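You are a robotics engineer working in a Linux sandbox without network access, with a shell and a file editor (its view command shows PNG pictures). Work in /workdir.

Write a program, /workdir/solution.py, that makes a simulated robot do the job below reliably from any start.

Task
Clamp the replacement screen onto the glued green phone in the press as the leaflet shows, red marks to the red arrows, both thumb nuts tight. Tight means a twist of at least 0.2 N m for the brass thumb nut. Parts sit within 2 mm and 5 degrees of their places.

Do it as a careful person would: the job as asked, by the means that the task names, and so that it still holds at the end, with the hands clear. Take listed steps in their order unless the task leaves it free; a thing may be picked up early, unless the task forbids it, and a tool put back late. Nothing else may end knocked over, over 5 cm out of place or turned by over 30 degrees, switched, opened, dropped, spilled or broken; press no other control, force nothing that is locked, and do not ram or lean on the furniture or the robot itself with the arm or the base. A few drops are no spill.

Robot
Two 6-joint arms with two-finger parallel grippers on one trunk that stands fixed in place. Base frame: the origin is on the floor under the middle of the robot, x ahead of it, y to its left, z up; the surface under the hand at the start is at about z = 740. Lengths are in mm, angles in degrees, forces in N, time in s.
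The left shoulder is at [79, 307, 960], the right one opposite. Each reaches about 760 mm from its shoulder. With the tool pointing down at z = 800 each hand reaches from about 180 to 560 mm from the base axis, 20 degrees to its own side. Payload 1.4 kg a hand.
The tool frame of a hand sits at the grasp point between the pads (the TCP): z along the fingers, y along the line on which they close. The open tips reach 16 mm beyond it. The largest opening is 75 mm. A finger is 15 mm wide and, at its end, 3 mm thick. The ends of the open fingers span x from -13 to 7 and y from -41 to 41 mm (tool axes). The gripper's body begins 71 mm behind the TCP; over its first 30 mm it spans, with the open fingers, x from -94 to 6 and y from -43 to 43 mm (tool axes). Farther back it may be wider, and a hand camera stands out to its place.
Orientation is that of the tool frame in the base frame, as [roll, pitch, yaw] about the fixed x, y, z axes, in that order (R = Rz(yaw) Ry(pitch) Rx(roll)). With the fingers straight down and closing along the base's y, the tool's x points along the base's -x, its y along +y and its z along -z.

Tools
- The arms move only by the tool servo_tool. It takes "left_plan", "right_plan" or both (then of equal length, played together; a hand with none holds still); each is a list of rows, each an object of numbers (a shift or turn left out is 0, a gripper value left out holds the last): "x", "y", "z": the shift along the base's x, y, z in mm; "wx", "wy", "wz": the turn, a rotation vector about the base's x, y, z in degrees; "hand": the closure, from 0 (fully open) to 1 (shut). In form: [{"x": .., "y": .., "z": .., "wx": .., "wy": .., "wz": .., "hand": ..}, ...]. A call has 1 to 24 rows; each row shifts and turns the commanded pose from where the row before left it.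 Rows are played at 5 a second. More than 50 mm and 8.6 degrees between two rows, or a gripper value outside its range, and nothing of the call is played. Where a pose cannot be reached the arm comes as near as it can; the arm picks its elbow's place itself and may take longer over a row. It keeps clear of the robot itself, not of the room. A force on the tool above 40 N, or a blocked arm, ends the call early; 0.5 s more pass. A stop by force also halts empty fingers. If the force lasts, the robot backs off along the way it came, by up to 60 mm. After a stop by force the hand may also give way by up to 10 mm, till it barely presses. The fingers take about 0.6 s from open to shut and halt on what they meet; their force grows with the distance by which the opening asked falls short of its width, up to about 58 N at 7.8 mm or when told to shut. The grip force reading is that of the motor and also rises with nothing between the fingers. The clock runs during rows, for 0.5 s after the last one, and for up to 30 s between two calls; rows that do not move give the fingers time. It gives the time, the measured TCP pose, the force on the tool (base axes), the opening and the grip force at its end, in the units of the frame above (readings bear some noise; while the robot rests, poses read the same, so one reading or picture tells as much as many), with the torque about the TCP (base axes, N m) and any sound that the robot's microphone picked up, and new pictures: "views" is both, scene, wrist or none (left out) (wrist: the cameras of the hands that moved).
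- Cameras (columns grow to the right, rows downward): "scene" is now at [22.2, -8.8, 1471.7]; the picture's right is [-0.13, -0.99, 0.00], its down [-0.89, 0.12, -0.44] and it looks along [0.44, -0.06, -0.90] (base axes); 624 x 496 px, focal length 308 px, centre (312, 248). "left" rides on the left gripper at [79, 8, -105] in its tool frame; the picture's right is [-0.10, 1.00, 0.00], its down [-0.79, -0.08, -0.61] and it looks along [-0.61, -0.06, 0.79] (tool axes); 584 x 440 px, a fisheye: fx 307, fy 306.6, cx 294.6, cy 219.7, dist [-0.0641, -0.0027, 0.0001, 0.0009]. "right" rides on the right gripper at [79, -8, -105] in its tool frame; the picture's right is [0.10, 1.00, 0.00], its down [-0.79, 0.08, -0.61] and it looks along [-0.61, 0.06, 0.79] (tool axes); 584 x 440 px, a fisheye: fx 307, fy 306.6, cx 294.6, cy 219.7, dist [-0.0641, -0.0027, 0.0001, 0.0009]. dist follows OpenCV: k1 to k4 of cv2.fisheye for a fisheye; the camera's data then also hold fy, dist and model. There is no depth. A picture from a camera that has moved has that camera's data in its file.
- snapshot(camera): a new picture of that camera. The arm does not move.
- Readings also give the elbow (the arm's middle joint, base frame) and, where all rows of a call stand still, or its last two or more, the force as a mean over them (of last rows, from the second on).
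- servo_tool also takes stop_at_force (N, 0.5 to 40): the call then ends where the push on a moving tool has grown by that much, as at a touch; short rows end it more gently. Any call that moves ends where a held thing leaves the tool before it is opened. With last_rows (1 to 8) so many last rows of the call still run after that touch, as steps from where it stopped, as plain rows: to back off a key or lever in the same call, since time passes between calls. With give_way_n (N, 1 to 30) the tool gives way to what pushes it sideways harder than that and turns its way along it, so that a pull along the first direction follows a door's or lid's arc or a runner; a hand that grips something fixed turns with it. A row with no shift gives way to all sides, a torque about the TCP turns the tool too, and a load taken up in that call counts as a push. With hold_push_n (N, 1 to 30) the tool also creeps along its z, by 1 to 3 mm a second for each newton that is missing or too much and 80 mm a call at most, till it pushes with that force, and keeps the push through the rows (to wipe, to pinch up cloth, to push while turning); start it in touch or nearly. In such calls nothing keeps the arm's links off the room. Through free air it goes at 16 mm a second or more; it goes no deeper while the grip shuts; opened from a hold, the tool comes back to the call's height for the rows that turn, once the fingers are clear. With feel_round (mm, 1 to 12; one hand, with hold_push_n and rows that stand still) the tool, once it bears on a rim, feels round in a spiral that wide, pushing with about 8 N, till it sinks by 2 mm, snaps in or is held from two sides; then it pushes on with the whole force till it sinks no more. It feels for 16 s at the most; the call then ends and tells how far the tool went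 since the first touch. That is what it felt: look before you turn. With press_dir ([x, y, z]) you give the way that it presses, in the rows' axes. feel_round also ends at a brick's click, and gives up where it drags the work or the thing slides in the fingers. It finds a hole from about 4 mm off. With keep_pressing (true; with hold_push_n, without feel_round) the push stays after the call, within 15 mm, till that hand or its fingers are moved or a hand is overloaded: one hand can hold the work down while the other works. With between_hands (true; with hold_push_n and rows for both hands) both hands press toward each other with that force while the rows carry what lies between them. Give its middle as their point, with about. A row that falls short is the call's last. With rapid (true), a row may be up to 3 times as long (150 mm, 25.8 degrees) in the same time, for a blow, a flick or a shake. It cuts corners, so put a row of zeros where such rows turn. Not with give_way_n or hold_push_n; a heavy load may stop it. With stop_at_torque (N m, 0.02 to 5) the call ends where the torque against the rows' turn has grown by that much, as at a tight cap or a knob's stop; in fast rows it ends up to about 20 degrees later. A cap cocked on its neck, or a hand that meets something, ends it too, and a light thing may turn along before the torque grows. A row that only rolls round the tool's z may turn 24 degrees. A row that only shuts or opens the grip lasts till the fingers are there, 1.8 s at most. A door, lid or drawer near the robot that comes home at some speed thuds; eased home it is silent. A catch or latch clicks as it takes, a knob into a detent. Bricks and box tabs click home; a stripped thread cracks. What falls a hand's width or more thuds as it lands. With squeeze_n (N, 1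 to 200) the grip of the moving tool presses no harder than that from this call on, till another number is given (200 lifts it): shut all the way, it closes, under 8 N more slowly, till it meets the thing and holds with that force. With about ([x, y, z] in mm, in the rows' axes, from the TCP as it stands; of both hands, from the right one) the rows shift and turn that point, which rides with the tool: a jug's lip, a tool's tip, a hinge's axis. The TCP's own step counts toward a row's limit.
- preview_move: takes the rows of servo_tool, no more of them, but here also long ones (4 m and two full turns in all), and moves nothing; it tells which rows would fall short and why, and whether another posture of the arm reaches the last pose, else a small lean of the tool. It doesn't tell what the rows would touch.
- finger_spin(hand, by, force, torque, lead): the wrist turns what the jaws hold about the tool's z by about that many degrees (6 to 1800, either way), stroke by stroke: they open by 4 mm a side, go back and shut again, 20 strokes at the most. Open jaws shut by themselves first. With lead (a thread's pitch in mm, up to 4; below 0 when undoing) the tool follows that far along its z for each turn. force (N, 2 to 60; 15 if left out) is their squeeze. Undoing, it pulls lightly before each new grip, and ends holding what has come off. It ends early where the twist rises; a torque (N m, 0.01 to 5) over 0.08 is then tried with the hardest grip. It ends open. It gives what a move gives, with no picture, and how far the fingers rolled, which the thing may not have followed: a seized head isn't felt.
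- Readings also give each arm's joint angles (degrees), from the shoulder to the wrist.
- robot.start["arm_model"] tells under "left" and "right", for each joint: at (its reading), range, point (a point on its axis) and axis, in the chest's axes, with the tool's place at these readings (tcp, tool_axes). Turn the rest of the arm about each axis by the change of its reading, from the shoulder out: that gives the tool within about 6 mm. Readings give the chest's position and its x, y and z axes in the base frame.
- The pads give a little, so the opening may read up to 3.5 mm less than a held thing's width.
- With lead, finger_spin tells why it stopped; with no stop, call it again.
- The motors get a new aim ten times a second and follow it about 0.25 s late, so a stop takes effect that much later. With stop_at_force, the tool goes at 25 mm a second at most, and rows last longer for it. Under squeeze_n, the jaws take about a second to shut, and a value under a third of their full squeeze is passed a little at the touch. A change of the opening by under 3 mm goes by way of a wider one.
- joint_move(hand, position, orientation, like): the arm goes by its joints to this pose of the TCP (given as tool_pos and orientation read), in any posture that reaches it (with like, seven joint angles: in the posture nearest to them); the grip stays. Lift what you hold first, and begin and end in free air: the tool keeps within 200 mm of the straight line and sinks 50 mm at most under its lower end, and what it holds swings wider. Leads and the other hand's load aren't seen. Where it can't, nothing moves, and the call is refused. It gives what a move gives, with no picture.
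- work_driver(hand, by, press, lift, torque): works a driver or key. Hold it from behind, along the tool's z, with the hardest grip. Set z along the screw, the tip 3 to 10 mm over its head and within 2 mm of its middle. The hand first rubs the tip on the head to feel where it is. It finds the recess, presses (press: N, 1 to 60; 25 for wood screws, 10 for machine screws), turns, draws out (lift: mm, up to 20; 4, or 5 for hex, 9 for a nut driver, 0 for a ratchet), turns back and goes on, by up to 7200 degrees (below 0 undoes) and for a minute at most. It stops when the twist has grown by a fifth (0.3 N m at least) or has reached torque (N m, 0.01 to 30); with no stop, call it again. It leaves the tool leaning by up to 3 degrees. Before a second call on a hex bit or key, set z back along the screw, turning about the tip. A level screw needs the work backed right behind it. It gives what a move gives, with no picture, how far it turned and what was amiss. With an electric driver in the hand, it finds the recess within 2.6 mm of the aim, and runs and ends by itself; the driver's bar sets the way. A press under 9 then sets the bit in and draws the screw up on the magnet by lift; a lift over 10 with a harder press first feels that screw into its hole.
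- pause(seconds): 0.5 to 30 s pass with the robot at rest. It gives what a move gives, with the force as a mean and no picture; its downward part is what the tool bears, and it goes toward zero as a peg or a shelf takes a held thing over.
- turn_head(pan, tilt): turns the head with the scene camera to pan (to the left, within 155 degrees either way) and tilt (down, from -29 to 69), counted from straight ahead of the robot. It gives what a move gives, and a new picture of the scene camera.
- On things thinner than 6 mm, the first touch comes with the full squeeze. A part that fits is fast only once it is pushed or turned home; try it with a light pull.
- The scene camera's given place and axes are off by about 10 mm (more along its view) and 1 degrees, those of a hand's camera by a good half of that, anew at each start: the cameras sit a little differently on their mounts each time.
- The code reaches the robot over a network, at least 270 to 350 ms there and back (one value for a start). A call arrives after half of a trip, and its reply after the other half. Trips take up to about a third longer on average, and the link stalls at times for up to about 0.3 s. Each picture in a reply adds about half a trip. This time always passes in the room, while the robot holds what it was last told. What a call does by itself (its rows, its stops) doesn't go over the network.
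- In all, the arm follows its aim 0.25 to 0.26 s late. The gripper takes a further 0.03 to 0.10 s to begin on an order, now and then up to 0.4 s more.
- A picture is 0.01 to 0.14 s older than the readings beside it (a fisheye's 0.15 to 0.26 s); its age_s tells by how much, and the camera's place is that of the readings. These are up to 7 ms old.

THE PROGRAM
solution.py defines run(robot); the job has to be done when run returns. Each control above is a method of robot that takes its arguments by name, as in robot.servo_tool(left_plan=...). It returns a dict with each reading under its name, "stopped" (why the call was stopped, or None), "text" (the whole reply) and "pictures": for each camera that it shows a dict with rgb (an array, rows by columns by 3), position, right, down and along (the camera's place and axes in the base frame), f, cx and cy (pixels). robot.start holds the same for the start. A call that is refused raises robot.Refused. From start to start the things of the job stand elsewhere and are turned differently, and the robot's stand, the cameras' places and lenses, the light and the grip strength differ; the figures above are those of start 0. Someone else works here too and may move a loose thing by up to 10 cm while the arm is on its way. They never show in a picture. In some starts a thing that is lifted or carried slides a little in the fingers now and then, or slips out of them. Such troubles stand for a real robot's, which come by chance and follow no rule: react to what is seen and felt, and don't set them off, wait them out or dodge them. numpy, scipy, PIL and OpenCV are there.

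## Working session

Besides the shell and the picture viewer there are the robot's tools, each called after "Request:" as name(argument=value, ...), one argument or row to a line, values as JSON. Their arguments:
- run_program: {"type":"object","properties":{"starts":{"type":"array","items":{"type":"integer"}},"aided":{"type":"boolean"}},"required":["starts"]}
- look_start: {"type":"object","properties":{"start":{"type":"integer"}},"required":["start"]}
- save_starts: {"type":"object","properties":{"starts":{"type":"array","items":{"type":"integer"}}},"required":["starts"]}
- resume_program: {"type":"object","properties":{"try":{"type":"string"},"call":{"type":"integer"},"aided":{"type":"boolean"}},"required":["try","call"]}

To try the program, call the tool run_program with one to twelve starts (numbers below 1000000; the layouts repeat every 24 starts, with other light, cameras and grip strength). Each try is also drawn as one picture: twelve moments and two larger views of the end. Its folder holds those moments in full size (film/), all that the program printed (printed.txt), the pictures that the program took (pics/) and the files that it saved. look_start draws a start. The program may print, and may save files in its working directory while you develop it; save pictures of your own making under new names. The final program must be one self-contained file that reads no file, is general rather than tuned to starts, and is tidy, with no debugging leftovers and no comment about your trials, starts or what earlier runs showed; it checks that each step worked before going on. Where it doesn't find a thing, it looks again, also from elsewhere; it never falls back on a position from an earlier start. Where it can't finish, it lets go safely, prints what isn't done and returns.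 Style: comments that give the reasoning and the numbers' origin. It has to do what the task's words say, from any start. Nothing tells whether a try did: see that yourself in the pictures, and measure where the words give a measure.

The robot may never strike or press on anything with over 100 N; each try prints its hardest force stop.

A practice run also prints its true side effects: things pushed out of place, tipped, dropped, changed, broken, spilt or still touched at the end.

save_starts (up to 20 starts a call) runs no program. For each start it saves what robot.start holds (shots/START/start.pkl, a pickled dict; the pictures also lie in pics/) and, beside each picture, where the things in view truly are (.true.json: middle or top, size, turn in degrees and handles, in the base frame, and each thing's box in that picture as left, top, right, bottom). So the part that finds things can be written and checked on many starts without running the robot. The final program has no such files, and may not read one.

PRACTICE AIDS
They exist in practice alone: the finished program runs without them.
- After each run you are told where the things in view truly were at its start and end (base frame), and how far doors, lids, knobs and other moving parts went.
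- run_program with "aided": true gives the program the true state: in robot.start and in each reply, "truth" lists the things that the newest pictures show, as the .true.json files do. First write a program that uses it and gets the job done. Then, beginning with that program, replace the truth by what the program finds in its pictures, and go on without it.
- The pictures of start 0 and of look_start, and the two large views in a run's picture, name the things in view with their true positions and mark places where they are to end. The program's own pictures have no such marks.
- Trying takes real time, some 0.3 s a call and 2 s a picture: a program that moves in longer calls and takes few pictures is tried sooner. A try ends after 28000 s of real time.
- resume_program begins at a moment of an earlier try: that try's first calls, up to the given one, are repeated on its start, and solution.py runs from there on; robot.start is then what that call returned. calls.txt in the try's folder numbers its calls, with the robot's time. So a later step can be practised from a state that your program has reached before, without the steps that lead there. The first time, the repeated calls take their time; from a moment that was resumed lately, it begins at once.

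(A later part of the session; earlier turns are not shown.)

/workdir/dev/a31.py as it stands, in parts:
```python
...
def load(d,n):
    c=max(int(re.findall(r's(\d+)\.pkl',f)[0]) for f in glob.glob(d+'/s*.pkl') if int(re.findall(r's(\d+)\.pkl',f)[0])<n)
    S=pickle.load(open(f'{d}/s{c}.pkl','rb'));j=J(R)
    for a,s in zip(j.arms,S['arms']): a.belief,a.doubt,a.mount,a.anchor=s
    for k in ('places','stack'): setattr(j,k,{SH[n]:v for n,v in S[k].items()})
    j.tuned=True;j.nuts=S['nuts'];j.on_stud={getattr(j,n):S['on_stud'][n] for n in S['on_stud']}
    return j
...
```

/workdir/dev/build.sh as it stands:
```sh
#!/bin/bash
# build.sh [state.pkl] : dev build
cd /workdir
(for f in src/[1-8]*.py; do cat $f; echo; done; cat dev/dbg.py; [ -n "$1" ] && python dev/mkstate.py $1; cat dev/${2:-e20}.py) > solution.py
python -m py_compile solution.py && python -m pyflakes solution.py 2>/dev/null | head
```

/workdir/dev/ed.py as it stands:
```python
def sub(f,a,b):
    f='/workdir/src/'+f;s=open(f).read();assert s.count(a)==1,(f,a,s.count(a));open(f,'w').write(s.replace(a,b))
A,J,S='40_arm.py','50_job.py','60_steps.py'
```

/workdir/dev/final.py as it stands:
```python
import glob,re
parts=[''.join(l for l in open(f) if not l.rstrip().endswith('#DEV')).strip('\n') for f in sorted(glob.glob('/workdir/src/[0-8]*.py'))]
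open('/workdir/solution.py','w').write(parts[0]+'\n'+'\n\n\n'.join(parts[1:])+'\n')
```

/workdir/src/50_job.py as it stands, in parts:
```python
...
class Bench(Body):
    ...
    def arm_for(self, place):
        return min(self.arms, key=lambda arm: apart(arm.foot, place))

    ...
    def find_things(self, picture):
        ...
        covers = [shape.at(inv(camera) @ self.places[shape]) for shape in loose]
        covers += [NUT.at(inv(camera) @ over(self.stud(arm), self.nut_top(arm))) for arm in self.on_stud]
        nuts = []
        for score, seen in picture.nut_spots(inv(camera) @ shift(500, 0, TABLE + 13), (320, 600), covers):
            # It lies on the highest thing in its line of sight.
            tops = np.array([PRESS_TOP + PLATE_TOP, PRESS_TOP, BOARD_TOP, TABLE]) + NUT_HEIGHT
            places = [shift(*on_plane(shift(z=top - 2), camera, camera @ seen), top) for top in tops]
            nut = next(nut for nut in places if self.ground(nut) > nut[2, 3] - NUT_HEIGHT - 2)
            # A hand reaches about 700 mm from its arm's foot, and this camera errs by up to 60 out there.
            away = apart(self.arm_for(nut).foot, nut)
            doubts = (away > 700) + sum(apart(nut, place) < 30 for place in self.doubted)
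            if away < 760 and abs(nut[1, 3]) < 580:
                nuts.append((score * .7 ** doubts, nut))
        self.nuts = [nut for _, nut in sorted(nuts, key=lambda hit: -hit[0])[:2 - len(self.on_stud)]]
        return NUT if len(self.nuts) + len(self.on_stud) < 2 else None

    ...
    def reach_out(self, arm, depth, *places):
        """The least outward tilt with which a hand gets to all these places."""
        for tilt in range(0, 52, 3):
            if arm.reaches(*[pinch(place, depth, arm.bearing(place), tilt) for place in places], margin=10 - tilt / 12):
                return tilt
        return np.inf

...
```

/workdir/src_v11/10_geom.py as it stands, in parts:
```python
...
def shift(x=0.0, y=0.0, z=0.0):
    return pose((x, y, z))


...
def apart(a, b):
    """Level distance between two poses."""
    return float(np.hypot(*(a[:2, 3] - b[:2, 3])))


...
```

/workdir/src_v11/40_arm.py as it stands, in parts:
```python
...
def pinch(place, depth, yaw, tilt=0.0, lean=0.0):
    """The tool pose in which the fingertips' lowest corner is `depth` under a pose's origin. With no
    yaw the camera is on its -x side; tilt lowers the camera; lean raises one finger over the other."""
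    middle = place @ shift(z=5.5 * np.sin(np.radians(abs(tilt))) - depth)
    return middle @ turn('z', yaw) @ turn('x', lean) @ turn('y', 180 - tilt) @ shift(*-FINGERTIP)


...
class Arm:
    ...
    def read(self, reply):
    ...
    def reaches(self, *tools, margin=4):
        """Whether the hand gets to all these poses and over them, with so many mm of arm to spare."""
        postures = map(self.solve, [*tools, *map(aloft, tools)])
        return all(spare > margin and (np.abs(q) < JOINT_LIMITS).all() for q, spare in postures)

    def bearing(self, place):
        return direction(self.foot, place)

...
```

```bash
cd /workdir && d=$(ls -d runs/073*154* | head -1); ls $d; cat $d/printed.txt | head -40; wc -l $d/calls.txt; grep -n "turn_head" $d/calls.txt | head -20
```

```text
calls.txt
film
film.png
pics
printed.txt
solution.py
Looking again, since what lies at [ 795. -374.] is out of reach.
Looking again, since what lies at [ 792. -375.] is out of reach.
Looking again, since what lies at [ 795. -369.] is out of reach.
Looking again, since what lies at [ 794. -374.] is out of reach.
Looking again, since what lies at [ 792. -375.] is out of reach.
Looking again, since what lies at [ 795. -369.] is out of reach.
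Looking again, since what lies at [ 793. -373.] is out of reach.
Looking again, since what lies at [ 792. -376.] is out of reach.
Looking again, since what lies at [ 795. -369.] is out of reach.
Looking again, since what lies at [ 794. -375.] is out of reach.
Looking again, since what lies at [ 792. -375.] is out of reach.
Looking again, since what lies at [ 795. -370.] is out of reach.
Looking again, since what lies at [ 794. -374.] is out of reach.
Looking again, since what lies at [ 792. -375.] is out of reach.
Looking again, since what lies at [ 795. -371.] is out of reach.
Looking again, since what lies at [ 794. -373.] is out of reach.
Looking again, since what lies at [ 792. -375.] is out of reach.
Looking again, since what lies at [ 795. -369.] is out of reach.
Looking again, since what lies at [ 793. -373.] is out of reach.
Looking again, since what lies at [ 792. -377.] is out of reach.
Looking again, since what lies at [ 795. -369.] is out of reach.
Looking again, since what lies at [ 795. -374.] is out of reach.
Looking again, since what lies at [ 790. -377.] is out of reach.
Looking again, since what lies at [ 795. -370.] is out of reach.
Looking again, since what lies at [ 794. -374.] is out of reach.
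Not done: the left stud has no nut; the nuts are not tight.
457 runs/073_start154/calls.txt
2:2 3.7 s turn_head
242:242 412.5 s turn_head
251:251 439.0 s turn_head
260:260 464.9 s turn_head
269:269 489.7 s turn_head
278:278 515.3 s turn_head
287:287 541.5 s turn_head
296:296 569.0 s turn_head
305:305 596.0 s turn_head
314:314 623.0 s turn_head
323:323 649.5 s turn_head
332:332 677.5 s turn_head
341:341 705.4 s turn_head
350:350 734.5 s turn_head
359:359 764.9 s turn_head
368:368 794.6 s turn_head
377:377 824.1 s turn_head
386:386 854.6 s turn_head
395:395 885.1 s turn_head
404:404 914.3 s turn_head
```

```bash
cd /workdir && ls shots | wc -l && ls shots | head -3 && ls shots/10 shots/10/pics && python - <<'E'
import json,glob,numpy as np
f=glob.glob('shots/10/pics/*scene*.true.json')[0]
d=json.load(open(f)); print(type(d)); print(str(d)[:1500])
E
```

```text
24
0
1
10
shots/10:
pics
start.pkl

shots/10/pics:
000_left.json
000_left.png
000_left.true.json
000_right.json
000_right.png
000_right.true.json
000_scene.json
000_scene.png
000_scene.true.json
<class 'dict'>
{'time_s': 0.0, 'things': [{'name': 'glued green phone', 'centre': [435.0, 142.0, 757.0], 'size': [124.0, 59.0, 7.0], 'yaw': -86.0, 'tilt': 0, 'foot_top_z': [753.0, 760.0], 'box': [203, 261, 234, 286]}, {'name': 'replacement screen', 'centre': [531.0, 149.0, 754.0], 'size': [120.0, 55.0, 2.0], 'yaw': -86.0, 'tilt': 0, 'foot_top_z': [753.0, 755.0], 'box': [199, 237, 232, 260]}, {'name': 'yellow rubber pad', 'centre': [429.0, -425.0, 756.0], 'size': [118.0, 54.0, 6.0], 'yaw': -90.0, 'tilt': 0, 'foot_top_z': [753.0, 759.0], 'box': [363, 221, 398, 240]}, {'name': 'blue pressure plate', 'centre': [517.0, -425.0, 757.0], 'size': [175.0, 54.0, 8.0], 'yaw': -90.0, 'tilt': 0, 'foot_top_z': [753.0, 761.0], 'box': [348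, 203, 393, 222]}, {'name': 'brass thumb nut', 'centre': [266.0, -356.0, 747.0], 'size': [27.0, 27.0, 15.0], 'yaw': 10.0, 'tilt': 0, 'foot_top_z': [740.0, 755.0], 'box': [379, 271, 388, 280]}, {'name': 'brass thumb nut', 'centre': [755.0, -369.0, 747.0], 'size': [27.0, 27.0, 15.0], 'yaw': 40.0, 'tilt': 0, 'foot_top_z': [740.0, 755.0], 'box': [332, 172, 338, 178]}, {'name': 'black press board', 'centre': [433.0, -425.0, 747.0], 'size': [220.0, 260.0, 14.0], 'yaw': -90.0, 'tilt': 0, 'foot_top_z': [740.0, 754.0], 'box': [340, 200, 423, 269]}, {'name': 'screen press base', 'centre': [465.0, -120.0, 765.0], 'size': [190.0, 92.0, 50.0], 'yaw': -90.0, 'tilt': 0, 'foot_top_z': [740.0, 790.0], 'box': [274, 228, 327, 263]}, {'name': 'grey screen board', 'centre': [481.0, 145.0, 746.
```

Request:
save_starts(
  starts=[1018,1042,1066,1090,1114,1138,1162,1186],
)

```text
shots/1018: start.pkl, pics/000_scene.true.json, pics/000_right.true.json, pics/000_left.true.json
shots/1042: start.pkl, pics/000_scene.true.json, pics/000_right.true.json, pics/000_left.true.json
shots/1066: start.pkl, pics/000_scene.true.json, pics/000_right.true.json, pics/000_left.true.json
shots/1090: start.pkl, pics/000_scene.true.json, pics/000_right.true.json, pics/000_left.true.json
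shots/1114: start.pkl, pics/000_scene.true.json, pics/000_right.true.json, pics/000_left.true.json
shots/1138: start.pkl, pics/000_scene.true.json, pics/000_right.true.json, pics/000_left.true.json
shots/1162: start.pkl, pics/000_scene.true.json, pics/000_right.true.json, pics/000_left.true.json
shots/1186: start.pkl, pics/000_scene.true.json, pics/000_right.true.json, pics/000_left.true.json
```

```bash
cd /workdir && python - <<'E'
import json,glob,numpy as np,pickle
for s in sorted(int(x.split('/')[1]) for x in glob.glob('shots/*')):
    d=json.load(open(f'shots/{s}/pics/000_scene.true.json'))
    st=pickle.load(open(f'shots/{s}/start.pkl','rb'))
    o=[]
    for t in d['things']:
        if 'nut' in t['name']:
            c=t['centre']; o.append((c[0],c[1],round(min(np.hypot(c[0]-60,c[1]-y) for y in(300,-300)))))
    print(s,s%24,st['chest position'],o)
E
ls runs | grep -E "start(10|34|58|82|106|130)$"
```

```text
0 0 [0.0, -0.1, 960.0] [(411.0, -393.0, 363), (365.0, -57.0, 390)]
1 1 [-0.4, 0.2, 960.0] [(399.0, -197.0, 354), (382.0, -411.0, 341)]
2 2 [0.1, 0.2, 959.8] [(369.0, -33.0, 408), (585.0, -456.0, 548)]
3 3 [-0.1, -0.0, 960.1] [(327.0, 9.0, 395), (655.0, -24.0, 656)]
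4 4 [-0.0, 0.1, 960.0] [(387.0, -101.0, 383), (445.0, 79.0, 444)]
5 5 [0.0, -0.2, 959.9] [(364.0, -331.0, 306), (367.0, -156.0, 339)]
6 6 [0.2, 0.0, 960.0] [(616.0, 117.0, 585), (399.0, 80.0, 404)]
7 7 [0.1, 0.1, 960.0] [(319.0, 104.0, 325), (545.0, -358.0, 488)]
8 8 [0.3, 0.0, 959.9] [(335.0, -89.0, 347), (632.0, -384.0, 578)]
9 9 [0.0, 0.0, 960.0] [(459.0, -157.0, 424), (529.0, -462.0, 496)]
10 10 [0.1, -0.2, 959.9] [(266.0, -356.0, 213), (755.0, -369.0, 698)]
11 11 [0.0, 0.1, 960.0] [(359.0, -114.0, 352), (711.0, -317.0, 651)]
12 12 [0.2, -0.0, 960.1] [(651.0, -134.0, 614), (391.0, -109.0, 382)]
13 13 [-0.1, -0.1, 960.0] [(544.0, -58.0, 541), (342.0, -53.0, 375)]
14 14 [0.0, 0.0, 960.1] [(347.0, -83.0, 360), (340.0, -234.0, 288)]
15 15 [0.1, 0.1, 960.1] [(358.0, -401.0, 315), (506.0, -236.0, 451)]
16 16 [-0.0, -0.0, 959.9] [(610.0, -110.0, 582), (370.0, -231.0, 318)]
17 17 [0.0, 0.1, 960.1] [(613.0, -158.0, 571), (342.0, -368.0, 290)]
18 18 [-0.1, 0.0, 959.9] [(424.0, -95.0, 418), (459.0, -404.0, 412)]
19 19 [0.0, 0.0, 959.8] [(441.0, -123.0, 420), (565.0, -103.0, 542)]
20 20 [-0.0, 0.0, 960.0] [(388.0, -66.0, 403), (618.0, -117.0, 587)]
21 21 [0.0, 0.0, 960.1] [(424.0, -309.0, 364), (584.0, -259.0, 526)]
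22 22 [-0.0, 0.0, 960.1] [(351.0, -155.0, 325), (380.0, -214.0, 331)]
23 23 [-0.1, 0.0, 959.8] [(376.0, 46.0, 405), (401.0, -122.0, 385)]
1018 10 [-0.0, -0.0, 959.9] [(266.0, -356.0, 213), (755.0, -369.0, 698)]
1042 10 [0.1, -0.1, 960.2] [(266.0, -356.0, 213), (755.0, -369.0, 698)]
1066 10 [-0.0, 0.0, 960.1] [(266.0, -356.0, 213), (755.0, -369.0, 698)]
1090 10 [-0.1, 0.0, 960.1] [(266.0, -356.0, 213), (755.0, -368.0, 698)]
1114 10 [0.0, -0.1, 960.1] [(266.0, -356.0, 213), (755.0, -368.0, 698)]
1138 10 [0.2, -0.2, 959.7] [(266.0, -356.0, 213), (755.0, -368.0, 698)]
1162 10 [-0.1, -0.0, 959.8] [(266.0, -356.0, 213), (755.0, -368.0, 698)]
1186 10 [-0.2, 0.1, 960.0] [(266.0, -356.0, 213), (755.0, -368.0, 698)]
016_start34
035_start10
039_start10
047_start58
049_start58
052_start58
054_start82
057_start106
059_start130
071_start58
```

```bash
cd /workdir && python - <<'E'
exec(open('dev/ed.py').read())
sub(J,"""            # A hand reaches about 700 mm from its arm's foot, and this camera errs by up to 60 out there.
            away = apart(self.arm_for(nut).foot, nut)
""","""            # A hand reaches about 700 mm from its arm's foot, and this camera errs by up to 70 out there:
            # a nut that seems to lie beyond is looked for from the edge of the reach.
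            foot = self.arm_for(nut).foot
            away = apart(foot, nut)
            nut = shift(*(foot - nut)[:2, 3] * max(0, 1 - 690 / away)) @ nut
""")
sub(J,"if away < 760 and","if away < 770 and")
sub(J,"""            if arm.reaches(*[pinch(place, depth, arm.bearing(place), tilt) for place in places], margin=10 - tilt / 12):
                return tilt
""","""            margin = 10 - tilt / 12 if tilt < 51 else 0     # any more tilt would put the camera on the table
            if arm.reaches(*[pinch(place, depth, arm.bearing(place), tilt) for place in places], margin=margin):
                return tilt
""")
E
bash dev/build.sh "" e20; cat dev/e20.py | head -40
```

```text
_run=run
_work=Job.work
def _w(self):
    import traceback,sys
    if 'STATE' in globals() and not self.tuned: restore(self,STATE)
    try: _work(self)
    except Trouble as t: print('TROUBLE call',_N[0],t,'|',' '.join(f.name for f in traceback.extract_tb(sys.exc_info()[2]) if len(f.name)>2));_TR.append(str(t));self.setbacks+=25*(_TR.count(str(t))>=7);raise
Job.work=_w;_TR=[]
def run(robot):
    def body(r):
        _run(r);r.snapshot(camera='scene');print('END',r.last['clock'],'calls',_N[0])
    logged(body)(robot)
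    print(_TR,[l for l in open('log.txt') if l.startswith(('The screen is','Not done','END'))])
```

Request:
run_program(
  starts=[154,1018,1042,1066],
  aided=true,
)

```text
start 154: the program ran to its end; ended at 1253 s after 545 calls; force stops 0; side effects: none; picture: runs/075_start154/film.png
truly, at the start (base frame, mm): glued green phone middle [435.0, 142.0, 757.0], turned -86.0 degrees; replacement screen middle [531.0, 149.0, 754.0], turned -86.0 degrees; yellow rubber pad middle [429.0, -425.0, 756.0], turned -90.0 degrees; blue pressure plate middle [517.0, -425.0, 757.0], turned -90.0 degrees; brass thumb nut middle [266.0, -356.0, 747.0], turned 10.0 degrees; brass thumb nut middle [755.0, -369.0, 747.0], turned 40.0 degrees; grey screen board middle [481.0, 145.0, 746.0], turned -86.0 degrees; black press board middle [433.0, -425.0, 747.0], turned -90.0 degrees
truly, at the end (base frame, mm): glued green phone middle [447.0, -105.0, 758.0], turned -90.0 degrees; replacement screen middle [447.0, -104.0, 760.0], turned -90.0 degrees; yellow rubber pad middle [447.0, -106.0, 764.0], turned -90.0 degrees; blue pressure plate middle [447.0, -105.0, 771.0], turned -90.0 degrees; brass thumb nut middle [447.0, -183.0, 783.0], turned 1.0 degrees; brass thumb nut middle [448.0, -27.0, 783.0], turned 39.0 degrees; black press board middle [433.0, -425.0, 747.0], turned -90.0 degrees; grey screen board middle [481.0, 145.0, 746.0], turned -86.0 degrees; screen press base middle [447.0, -105.0, 765.0], turned -90.0 degrees
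ok
[] ['The screen is clamped onto the phone and both nuts are tight.\n', 'END 1252.3 calls 545\n']

start 1018: the program ran to its end; ended at 1299 s after 578 calls; force stops 0; side effects: none; picture: runs/075_start1018/film.png
truly, at the start (base frame, mm): glued green phone middle [435.0, 142.0, 757.0], turned -86.0 degrees; replacement screen middle [531.0, 149.0, 754.0], turned -86.0 degrees; yellow rubber pad middle [429.0, -425.0, 756.0], turned -90.0 degrees; blue pressure plate middle [517.0, -425.0, 757.0], turned -90.0 degrees; brass thumb nut middle [266.0, -356.0, 747.0], turned 10.0 degrees; brass thumb nut middle [755.0, -369.0, 747.0], turned 40.0 degrees; black press board middle [433.0, -425.0, 747.0], turned -90.0 degrees; screen press base middle [465.0, -120.0, 765.0], turned -90.0 degrees; grey screen board middle [481.0, 145.0, 746.0], turned -86.0 degrees
truly, at the end (base frame, mm): glued green phone middle [457.0, -112.0, 758.0], turned -90.0 degrees; replacement screen middle [457.0, -112.0, 760.0], turned -90.0 degrees; yellow rubber pad middle [457.0, -112.0, 764.0], turned -90.0 degrees; blue pressure plate middle [457.0, -113.0, 771.0], turned -90.0 degrees; brass thumb nut middle [457.0, -190.0, 783.0], turned 4.0 degrees; brass thumb nut middle [457.0, -34.0, 783.0], turned 38.0 degrees; black press board middle [433.0, -425.0, 747.0], turned -90.0 degrees; grey screen board middle [481.0, 145.0, 746.0], turned -86.0 degrees; screen press base middle [457.0, -112.0, 765.0], turned -90.0 degrees
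ok
['a move ended early (stopped in row 9 (right hand): the held thing left the tool; the commanded pose is now the measured one)', 'a move ended early (stopped in row 17 (right hand): the held thing left the tool; the commanded pose is now the measured one)'] ['The screen is clamped onto the phone and both nuts are tight.\n', 'END 1298.0 calls 578\n']

start 1042: the program ran to its end; ended at 944 s after 426 calls; force stops 0; side effects: none; picture: runs/075_start1042/film.png
truly, at the start (base frame, mm): glued green phone middle [435.0, 142.0, 757.0], turned -86.0 degrees; replacement screen middle [531.0, 149.0, 754.0], turned -86.0 degrees; yellow rubber pad middle [429.0, -425.0, 756.0], turned -90.0 degrees; blue pressure plate middle [517.0, -425.0, 757.0], turned -90.0 degrees; brass thumb nut middle [266.0, -356.0, 747.0], turned 10.0 degrees; brass thumb nut middle [755.0, -369.0, 747.0], turned 40.0 degrees; black press board middle [433.0, -425.0, 747.0], turned -90.0 degrees; screen press base middle [465.0, -120.0, 765.0], turned -90.0 degrees; grey screen board middle [481.0, 145.0, 746.0], turned -86.0 degrees
truly, at the end (base frame, mm): glued green phone middle [452.0, -108.0, 758.0], turned -89.0 degrees; replacement screen middle [452.0, -108.0, 760.0], turned -89.0 degrees; yellow rubber pad middle [452.0, -109.0, 764.0], turned -89.0 degrees; blue pressure plate middle [451.0, -109.0, 771.0], turned -89.0 degrees; brass thumb nut middle [453.0, -186.0, 783.0], turned 2.0 degrees; brass thumb nut middle [451.0, -30.0, 783.0], turned 46.0 degrees; black press board middle [433.0, -425.0, 747.0], turned -90.0 degrees; grey screen board middle [481.0, 145.0, 746.0], turned -86.0 degrees; screen press base middle [452.0,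 -108.0, 765.0], turned -89.0 degrees
ok
[] ['The screen is clamped onto the phone and both nuts are tight.\n', 'END 943.2 calls 426\n']

start 1066: the program ran to its end; ended at 1216 s after 519 calls; force stops 0; side effects: none; picture: runs/075_start1066/film.png
truly, at the start (base frame, mm): glued green phone middle [435.0, 142.0, 757.0], turned -86.0 degrees; replacement screen middle [531.0, 149.0, 754.0], turned -86.0 degrees; yellow rubber pad middle [429.0, -425.0, 756.0], turned -90.0 degrees; blue pressure plate middle [517.0, -425.0, 757.0], turned -90.0 degrees; brass thumb nut middle [266.0, -356.0, 747.0], turned 10.0 degrees; brass thumb nut middle [755.0, -369.0, 747.0], turned 40.0 degrees; black press board middle [433.0, -425.0, 747.0], turned -90.0 degrees; grey screen board middle [481.0, 145.0, 746.0], turned -86.0 degrees; screen press base middle [465.0, -120.0, 765.0], turned -90.0 degrees
truly, at the end (base frame, mm): glued green phone middle [457.0, -113.0, 758.0], turned -91.0 degrees; replacement screen middle [458.0, -113.0, 760.0], turned -91.0 degrees; yellow rubber pad middle [457.0, -113.0, 764.0], turned -91.0 degrees; blue pressure plate middle [458.0, -113.0, 771.0], turned -91.0 degrees; brass thumb nut middle [457.0, -191.0, 783.0], turned 4.0 degrees; brass thumb nut middle [459.0, -35.0, 783.0], turned 37.0 degrees; black press board middle [433.0, -425.0, 747.0], turned -90.0 degrees; grey screen board middle [481.0, 145.0, 746.0], turned -86.0 degrees; screen press base middle [458.0, -113.0, 765.0], turned -91.0 degrees
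ok
['the nut is not where it was expected'] ['The screen is clamped onto the phone and both nuts are tight.\n', 'END 1215.3 calls 519\n']
```

```bash
cd /workdir && for s in 154 1018 1042 1066; do echo == $s; grep -n "shut nut\|TROUBLE\|== shelve\|== pick_nut" runs/075_start$s/log.txt | sed 's/  */ /g' | cut -c1-190 | head -14; done; python dev/final.py; python dev/lint.py; awk 'length>120' solution.py; diff solution.py final_v2.py
```

```text
== 154
217:== pick_nut ['right', [286.0, -364.0, 755.0], 0] call 162 t 295.9
226:shut nut 26.5 [-1.51 0.74 -7.88] 
327:== shelve_nut [[747.0, -369.0, 755.0]] call 262 t 540.9
328:== pick_nut ['right', [747.0, -369.0, 755.0], 0, 8.0] call 265 t 546.2
350:shut nut 25.3 [ 5.71 0.82 -2.79] 
359:== pick_nut ['right', [383.0, -500.0, 761.0], 0] call 292 t 595.4
365:shut nut 25.5 [-0.26 -0.83 -6.66] 
== 1018
150:TROUBLE call 116 a move ended early (stopped in row 9 (right hand): the held thing left the tool; the commanded pose is now the measured one) | work lay place_part misfit look play
177:TROUBLE call 134 a move ended early (stopped in row 17 (right hand): the held thing left the tool; the commanded pose is now the measured one) | work lay place_part misfit look play
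338:== pick_nut ['right', [263.0, -357.0, 755.0], 0] call 243 t 455.1
344:shut nut 26.3 [ 0.78 0.14 -6.94] 
404:== shelve_nut [[755.0, -369.0, 755.0]] call 302 t 594.8
405:== pick_nut ['right', [755.0, -369.0, 755.0], 0, 8.0] call 305 t 600.6
428:shut nut 25.6 [ 5.47 0.04 -3.55] 
435:== pick_nut ['right', [351.0, -490.0, 761.0], 0] call 330 t 648.0
443:shut nut 25.5 [ 0.98 -0.06 -7.17] 
== 1042
200:== pick_nut ['right', [268.0, -366.0, 755.0], 0] call 152 t 286.7
207:shut nut 26.3 [-1.58 -0.27 -8.1 ] 
229:== shelve_nut [[746.0, -371.0, 755.0]] call 178 t 331.1
230:== pick_nut ['right', [746.0, -371.0, 755.0], 0, 8.0] call 181 t 337.1
257:shut nut 25.7 [ 4.77 0.33 -0.28] blocked
266:== pick_nut ['right', [357.0, -499.0, 761.0], 0] call 214 t 393.8
274:shut nut 25.8 [ 0.19 0.23 -8.6 ] 
== 1066
246:== pick_nut ['right', [267.0, -372.0, 755.0], 0] call 183 t 342.7
252:shut nut 26.5 [-0.16 0.96 -7.33] 
299:== shelve_nut [[745.0, -386.0, 755.0]] call 229 t 466.5
300:== pick_nut ['right', [745.0, -386.0, 755.0], 0, 8.0] call 232 t 472.6
306:TROUBLE call 236 the nut is not where it was expected | work put_nut_on shelve_nut pick_nut find_nut see_nut see
319:== shelve_nut [[717.0, -356.0, 755.0]] call 241 t 497.6
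320:== pick_nut ['right', [717.0, -356.0, 755.0], 0, 8.0] call 244 t 509.4
336:shut nut 25.7 [ 3.13 0.54 -4.59] 
343:== pick_nut ['right', [354.0, -507.0, 761.0], 0] call 264 t 549.0
349:shut nut 25.7 [-1.5 0.24 -7.81] 
unused arg nudge self
unused arg park self
unused arg propped_up self
unused arg let_go self
unused arg reach_out self
unused arg holding_nut_at self
unused globals ['run']
unknown attrs set()
913,917c913,914
<             # A hand reaches about 700 mm from its arm's foot, and this camera errs by up to 70 out there:
<             # a nut that seems to lie beyond is looked for from the edge of the reach.
<             foot = self.arm_for(nut).foot
<             away = apart(foot, nut)
<             nut = shift(*(foot - nut)[:2, 3] * max(0, 1 - 690 / away)) @ nut
---
>             # A hand reaches about 700 mm from its arm's foot, and this camera errs by up to 60 out there.
>             away = apart(self.arm_for(nut).foot, nut)
919c916
<             if away < 770 and abs(nut[1, 3]) < 580:
---
>             if away < 760 and abs(nut[1, 3]) < 580:
1109,1110c1106
<             margin = 10 - tilt / 12 if tilt < 51 else 0     # any more tilt would put the camera on the table
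<             if arm.reaches(*[pinch(place, depth, arm.bearing(place), tilt) for place in places], margin=margin):
---
>             if arm.reaches(*[pinch(place, depth, arm.bearing(place), tilt) for place in places], margin=10 - tilt / 12):
```

```bash
cd /workdir && sed -n 229,258p runs/075_start1042/log.txt | sed 's/  */ /g' | cut -c1-200; echo; sed -n 299,337p runs/075_start1066/log.txt | sed 's/  */ /g' | cut -c1-220
```

```text
== shelve_nut [[746.0, -371.0, 755.0]] call 178 t 331.1
== pick_nut ['right', [746.0, -371.0, 755.0], 0, 8.0] call 181 t 337.1
 see#183 r nut score 0.00 share 1.00 hits 35 at [ 755.7 -379.84 757.39 -0.02 -0.1 -1.9 ] vs guess [ 9.68 -8.22 2.39 -0.01 -0.1 -0. ] off [ 0.2 -0.52 1.4 2.32 1.88 0.69]
 see#185 r nut score 0.00 share 0.89 hits 32 at [ 753.11 -379.58 757.91 0. -0.15 -2.4 ] vs guess [-2.61 0.15 2.91 0.01 -0.15 -0. ] off [ 0.2 -0.52 1.4 2.32 1.88 0.69]
 nudge [ 0.6 0.07 5.2 -0.05 -0.15 -0.01] [-6.62 77.29 40.93 7.31 -1.8 -0.7 ] [-0.25 0.84 -0.1 -0.55 0.29 -0.32] -0.23
 nudge [-0.23 0.16 -6.56 -0.12 -0.11 0. ] [-6.59 77.95 42.02 5.61 -1.7 -0.8 ] [-0.28 0.17 0.25 0.18 0.2 -0.23] -0.01
 nudge [ 0.75 0.04 3.06 -0.08 -0.12 -0.03] [-6.6 77.71 40.5 7.36 -1.7 -0.7 ] [-0.27 0.42 -0.36 0.51 0.2 -0.33] -0.32
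 nudge [-1.05 0.18 1.26 0.01 0.47 -0.01] [-6.63 77.56 40.44 8.65 -1.79 -0.7 ] [-0.24 0.57 -0.3 0.03 0.29 -0.32] -0.29
 nudge [-0.31 -0.15 0.98 -0.06 0.09 -0.06] [-6.65 77.47 41.15 7.34 -1.69 -0.7 ] [-0.22 0.66 0.41 -0.63 0.19 -0.32] -0.19
 settle in 5 calls, to call 190 [-0.62 -0.3 0.88 -0.12 0.17 -0.12]
eased [-0.26 0.42 1.69]
 nudge [ 0.79 0.06 3.74 0.01 -0.24 0.05] [-6.67 77.44 41.03 6.89 -2. -0.7 ] [-0.19 0.81 -0.2 -0.13 -0.26 0.01] -0.1
 nudge [-1.31 -0.01 -5.29 -0.06 0.32 0.13] [-6.7 77.76 41.6 7. -2. -1. ] [-0.16 0.49 0.19 -0.24 -0.26 -0.17] 0.03
 nudge [-0.62 0.09 -3.52 0.04 0.15 0.1 ] [-6.71 77.82 41.29 6.97 -2.1 -0.8 ] [-0.15 0.43 -0.6 -0.2 -0.17 0.44] -0.11
 nudge [ 1.54 -0.11 6.07 -0.05 -0.42 0.08] [-6.68 77.5 40.66 6.89 -2. -0.8 ] [-0.19 0.76 -0.29 -0.13 -0.26 0.44] -0.21
 nudge [-1.07 -0.05 -6.5 0.02 0.26 0.05] [-6.72 77.99 41.45 6.82 -1.99 -0.8 ] [-0.15 0.27 0.25 -0.06 -0.27 0.44] -0.05
 nudge [ 0.58 -0.2 4.38 0.07 -0.05 -0.01] [-6.72 77.61 40.3 7.81 -1.99 -0.6 ] [-0.14 0.64 -0.29 0.22 -0.27 0.42] -0.28
 nudge [-0.86 0.01 -6.29 0.18 0.22 -0.02] [-6.75 78.1 41.21 6.91 -2.09 -0.5 ] [-0.12 0.16 0.23 -0.15 -0.17 0.32] -0.15
 nudge [ 0.68 -0.15 4.47 0.15 -0.06 -0.02] [-6.75 77.7 40.1 7.93 -2.09 -0.5 ] [-0.12 0.56 -0.35 0.33 -0.17 0.32] -0.38
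 nudge [-0.78 0.1 -5.96 0.18 0.23 -0.01] [-6.73 78.14 41.04 7.07 -2.09 -0.5 ] [-0.14 0.11 0.19 -0.11 -0.17 0.32] -0.24
 nudge [ 0.56 -0.13 2.92 0.08 -0.01 -0.01] [-6.71 77.84 40.08 7.88 -2. -0.6 ] [-0.15 0.41 -0.45 0.49 -0.27 -0.4 ] -0.45
 nudge [ 0.09 -0.12 3.46 0.13 0.17 0.08] [-6.77 77.75 39.92 8.45 -2.21 -0.7 ] [-0.1 0.5 -0.29 0.66 -0.06 -0.31] -0.35
 nudge [-0.05 -0.04 3.5 0.08 0.1 0.06] [-6.73 77.45 40.63 7.91 -2.09 -0.7 ] [-0.14 0.8 0.45 -0.8 -0.17 -0.3 ] -0.26
 settle in 13 calls, to call 204 [-1.4 -0.11 -5.32 0.16 0.16 0.1 ]
 nudge [-0.8 -0.28 -6.37 0.05 0.11 0. ] [-6.76 77.95 41.69 6.36 -2.01 -0.7 ] [-0.11 0.31 0.3 -0.24 -0.25 -0.31] -0.04
 nudge [-0.15 -0.16 -2.53 0.04 0.12 0.08] [-6.74 78.09 40.57 7.37 -2.09 -0.8 ] [-0.12 0.17 -0.44 0.53 -0.5 -0.2 ] -0.25
 nudge [ 0.35 -0.16 0.69 0.12 0.01 0.02] [-6.75 77.95 40.3 7.59 -2.11 -0.6 ] [-0.11 0.3 -0.74 0.93 -0.48 0.32] -0.42
 settle in 3 calls, to call 207 [ 0.7 -0.32 0.62 0.22 0.02 0.03]
shut nut 25.7 [ 4.77 0.33 -0.28] blocked
 TRUTH pick_nut phone 400,-76,758 -89 t0; screen 399,-75,760 -89 t0; pad 400,-76,764 -89 t0; plate 399,-76,771 -89 t0; nut 400,-154,789 52 t0; nut 755,-369,748 40 t1; carton 810,-650,770 -87 t0; black

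== shelve_nut [[745.0, -386.0, 755.0]] call 229 t 466.5
== pick_nut ['right', [745.0, -386.0, 755.0], 0, 8.0] call 232 t 472.6
 see#234 r nut score 0.00 share 0.97 hits 35 at [ 756.94 -389.18 757.48 -0. -0.12 -4.14] vs guess [12.53 -2.16 2.48 0. -0.12 -0. ] off [-0.05 -0.44 1.27 2.44 1.85 0.82]
 see#236 r nut score 0.00 share 0.01 hits 0 at [ 750.82 -387.3 754.85 0. -0. -4.45] vs guess [-6.25 1.4 -0.15 0. -0. 0. ] off [-0.05 -0.44 1.27 2.44 1.85 0.82]
 TRUTH pick_nut phone 403,-78,758 -89 t0; screen 403,-78,760 -89 t0; pad 402,-78,764 -89 t0; plate 403,-79,771 -89 t0; nut 404,-156,789 51 t0; nut 715,-338,747 39 t0; carton 810,-650,770 -87 t0; black 433,-425,747 -90 t0
 TRUTH shelve_nut phone 403,-78,758 -89 t0; screen 403,-78,760 -89 t0; pad 402,-78,764 -89 t0; plate 403,-79,771 -89 t0; nut 404,-156,789 51 t0; nut 715,-338,747 39 t0; carton 810,-650,770 -87 t0; black 433,-425,747 -90 
 TRUTH put_nut_on phone 403,-78,758 -89 t0; screen 403,-78,760 -89 t0; pad 402,-78,764 -89 t0; plate 403,-79,771 -89 t0; nut 404,-156,789 51 t0; nut 715,-338,747 39 t0; carton 810,-650,770 -87 t0; black 433,-425,747 -90 
TROUBLE call 236 the nut is not where it was expected | work put_nut_on shelve_nut pick_nut find_nut see_nut see
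Looking again, since the nut is not where it was expected.
== free_hands [] call 236 t 479.8
 TRUTH free_hands phone 403,-78,758 -89 t0; screen 403,-78,760 -89 t0; pad 402,-78,764 -89 t0; plate 403,-79,771 -89 t0; nut 404,-156,789 51 t0; nut 715,-338,747 39 t0; black 433,-425,747 -90 t0; grey 481,145,746 -86 t0;
== orient [] call 237 t 485.9
== survey [] call 237 t 485.9
 TRUTH survey phone 403,-78,758 -89 t0; screen 403,-78,760 -89 t0; pad 402,-78,764 -89 t0; plate 403,-79,771 -89 t0; nut 404,-156,789 51 t0; nut 715,-338,747 39 t0; black 433,-425,747 -90 t0; grey 481,145,746 -86 t0; bas
 see#240 l press score 0.00 share 0.82 hits 206 at [397.64 -93.45 751.26 0.32 -0.26 -90.58] vs guess [ 0.96 -2.9 -3.24 0.36 0.04 -0.58] off [-0.11 0.05 0.59 -0.24 -0.11 -1.73]
 see#240 l press score 0.00 share 0.87 hits 198 at [401.73 -94.61 751.34 0.38 -0.15 -90.55] vs guess [ 2.1 1.21 -3.16 0.34 0.15 0.03] off [-0.11 0.05 0.59 -0.24 -0.11 -1.73]
 see#241 r press score 0.00 share 0.68 hits 200 at [402.15 -92.09 753.15 0.37 0.11 -90.09] vs guess [-0.4 1.61 -1.35 0.17 0.31 -0.23] off [-0.05 -0.44 1.27 2.44 1.85 0.82]
 see#241 r press score 0.00 share 0.72 hits 192 at [401.13 -91.82 753.2 0.3 0.06 -90.12] vs guess [-0.68 0.59 -1.3 0.15 0.23 -0.03] off [-0.05 -0.44 1.27 2.44 1.85 0.82]
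 TRUTH orient phone 403,-78,758 -89 t0; screen 403,-78,760 -89 t0; pad 402,-78,764 -89 t0; plate 403,-79,771 -89 t0; nut 404,-156,789 51 t0; nut 715,-338,747 39 t0; base 403,-78,765 -89 t0; grey 481,145,746 -86 t0; black
== put_nut_on ['left'] call 241 t 497.6
== shelve_nut [[717.0, -356.0, 755.0]] call 241 t 497.6
== pick_nut ['right', [717.0, -356.0, 755.0], 0, 8.0] call 244 t 509.4
 see#246 r nut score 0.00 share 1.00 hits 36 at [ 714.29 -358.15 757.06 -0.01 -0.09 -9.95] vs guess [-2.21 -3.08 2.06 -0.01 -0.09 -0. ] off [-0.09 -0.45 1.12 2.7 1.83 0.85]
 see#248 r nut score 0.00 share 0.94 hits 34 at [ 714.72 -357.66 757.72 0. -0.15 -2.3 ] vs guess [ 0.41 0.51 2.72 0.01 -0.15 -0. ] off [-0.09 -0.45 1.12 2.7 1.83 0.85]
 nudge [-0.3 -0.17 1.55 0.04 0.05 -0.14] [-4.26 74.88 39.46 23.38 -1.71 -0.6 ] [-0.18 0.92 -0.4 -0.5 -0.5 -0.6 ] -0.03
 nudge [-0.09 0.13 -2.37 0.02 -0.05 0.11] [-4.26 75.09 39.93 22.51 -2.01 -1. ] [-0.18 0.71 0.25 -0.26 -0.37 -0.41] 0.12
 nudge [-0.34 0.07 -2.91 0.02 0.03 0.1 ] [-4.28 75.15 39.87 22.67 -2.01 -1. ] [-0.17 0.65 -0.7 0.7 -0.37 -0.41] 0.05
 nudge [-0.4 0.12 -2.9 0.03 0.04 0.1 ] [-4.27 75.13 39.88 22.69 -2.01 -1. ] [-0.18 0.67 -1.09 1.05 -0.37 -0.41] -0.01
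 nudge [-0.34 0.07 -2.79 0.02 0.03 0.1 ] [-4.28 75.13 39.87 22.68 -2.01 -1. ] [-0.17 0.67 -1.05 1.05 -0.37 -0.41] -0.02
 nudge [-0.34 0.07 -2.79 0.02 0.03 0.1 ] [-4.28 75.13 39.87 22.68 -2.01 -1. ] [-0.17 0.67 -1.05 1.05 -0.37 -0.41] -0.03
 nudge [-0.29 0.02 -2.68 0.02 0.01 0.09] [-4.28 75.14 39.86 22.66 -2. -1. ] [-0.16 0.66 -1.04 1.06 -0.37 -0.41] -0.03
 nudge [-0.29 0.02 -2.68 0.02 0.01 0.09] [-4.28 75.14 39.86 22.66 -2. -1. ] [-0.16 0.66 -1.04 1.06 -0.37 -0.41] -0.03
 nudge [-0.23 -0.03 -2.57 0.02 0. 0.09] [-4.29 75.16 39.79 22.69 -2. -1. ] [-0.15 0.64 -0.97 1.03 -0.37 -0.41] -0.03
 nudge [-0.45 -0.03 -2.01 0.03 0.06 0.09] [-4.29 75.07 39.81 22.86 -2. -1. ] [-0.15 0.73 -1.05 0.91 -0.37 -0.41] -0.05
 nudge [-0.4 0.18 0.17 0.11 0.12 0.14] [-4.31 75.11 39.2 23.55 -2.2 -1. ] [-0.13 0.69 -0.16 0.23 -0.18 0.46] 0.0
 settle in 11 calls, to call 259 [-0.79 0.37 0.16 0.21 0.21 0.28]
eased [-1.33 0.57 1.03]
shut nut 25.7 [ 3.13 0.54 -4.59] 
 TRUTH pick_nut phone 403,-78,758 -89 t0; pad 402,-78,764 -89 t0; plate 403,-79,771 -89 t0; nut 404,-156,789 51 t0; nut 715,-338,748 40 t0; black 433,-425,747 -90 t0; carton 810,-650,770 -87 t0; base 403,-78,765 -89 t0; 
```

```bash
cd /workdir && python dev/final.py && cp solution.py final_v3.py && rm -rf src_v12 && cp -r src src_v12 && python -m py_compile solution.py && grep -c "#DEV" solution.py; grep -n "open(\|truth\|pickle" solution.py
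```

```text
0
```

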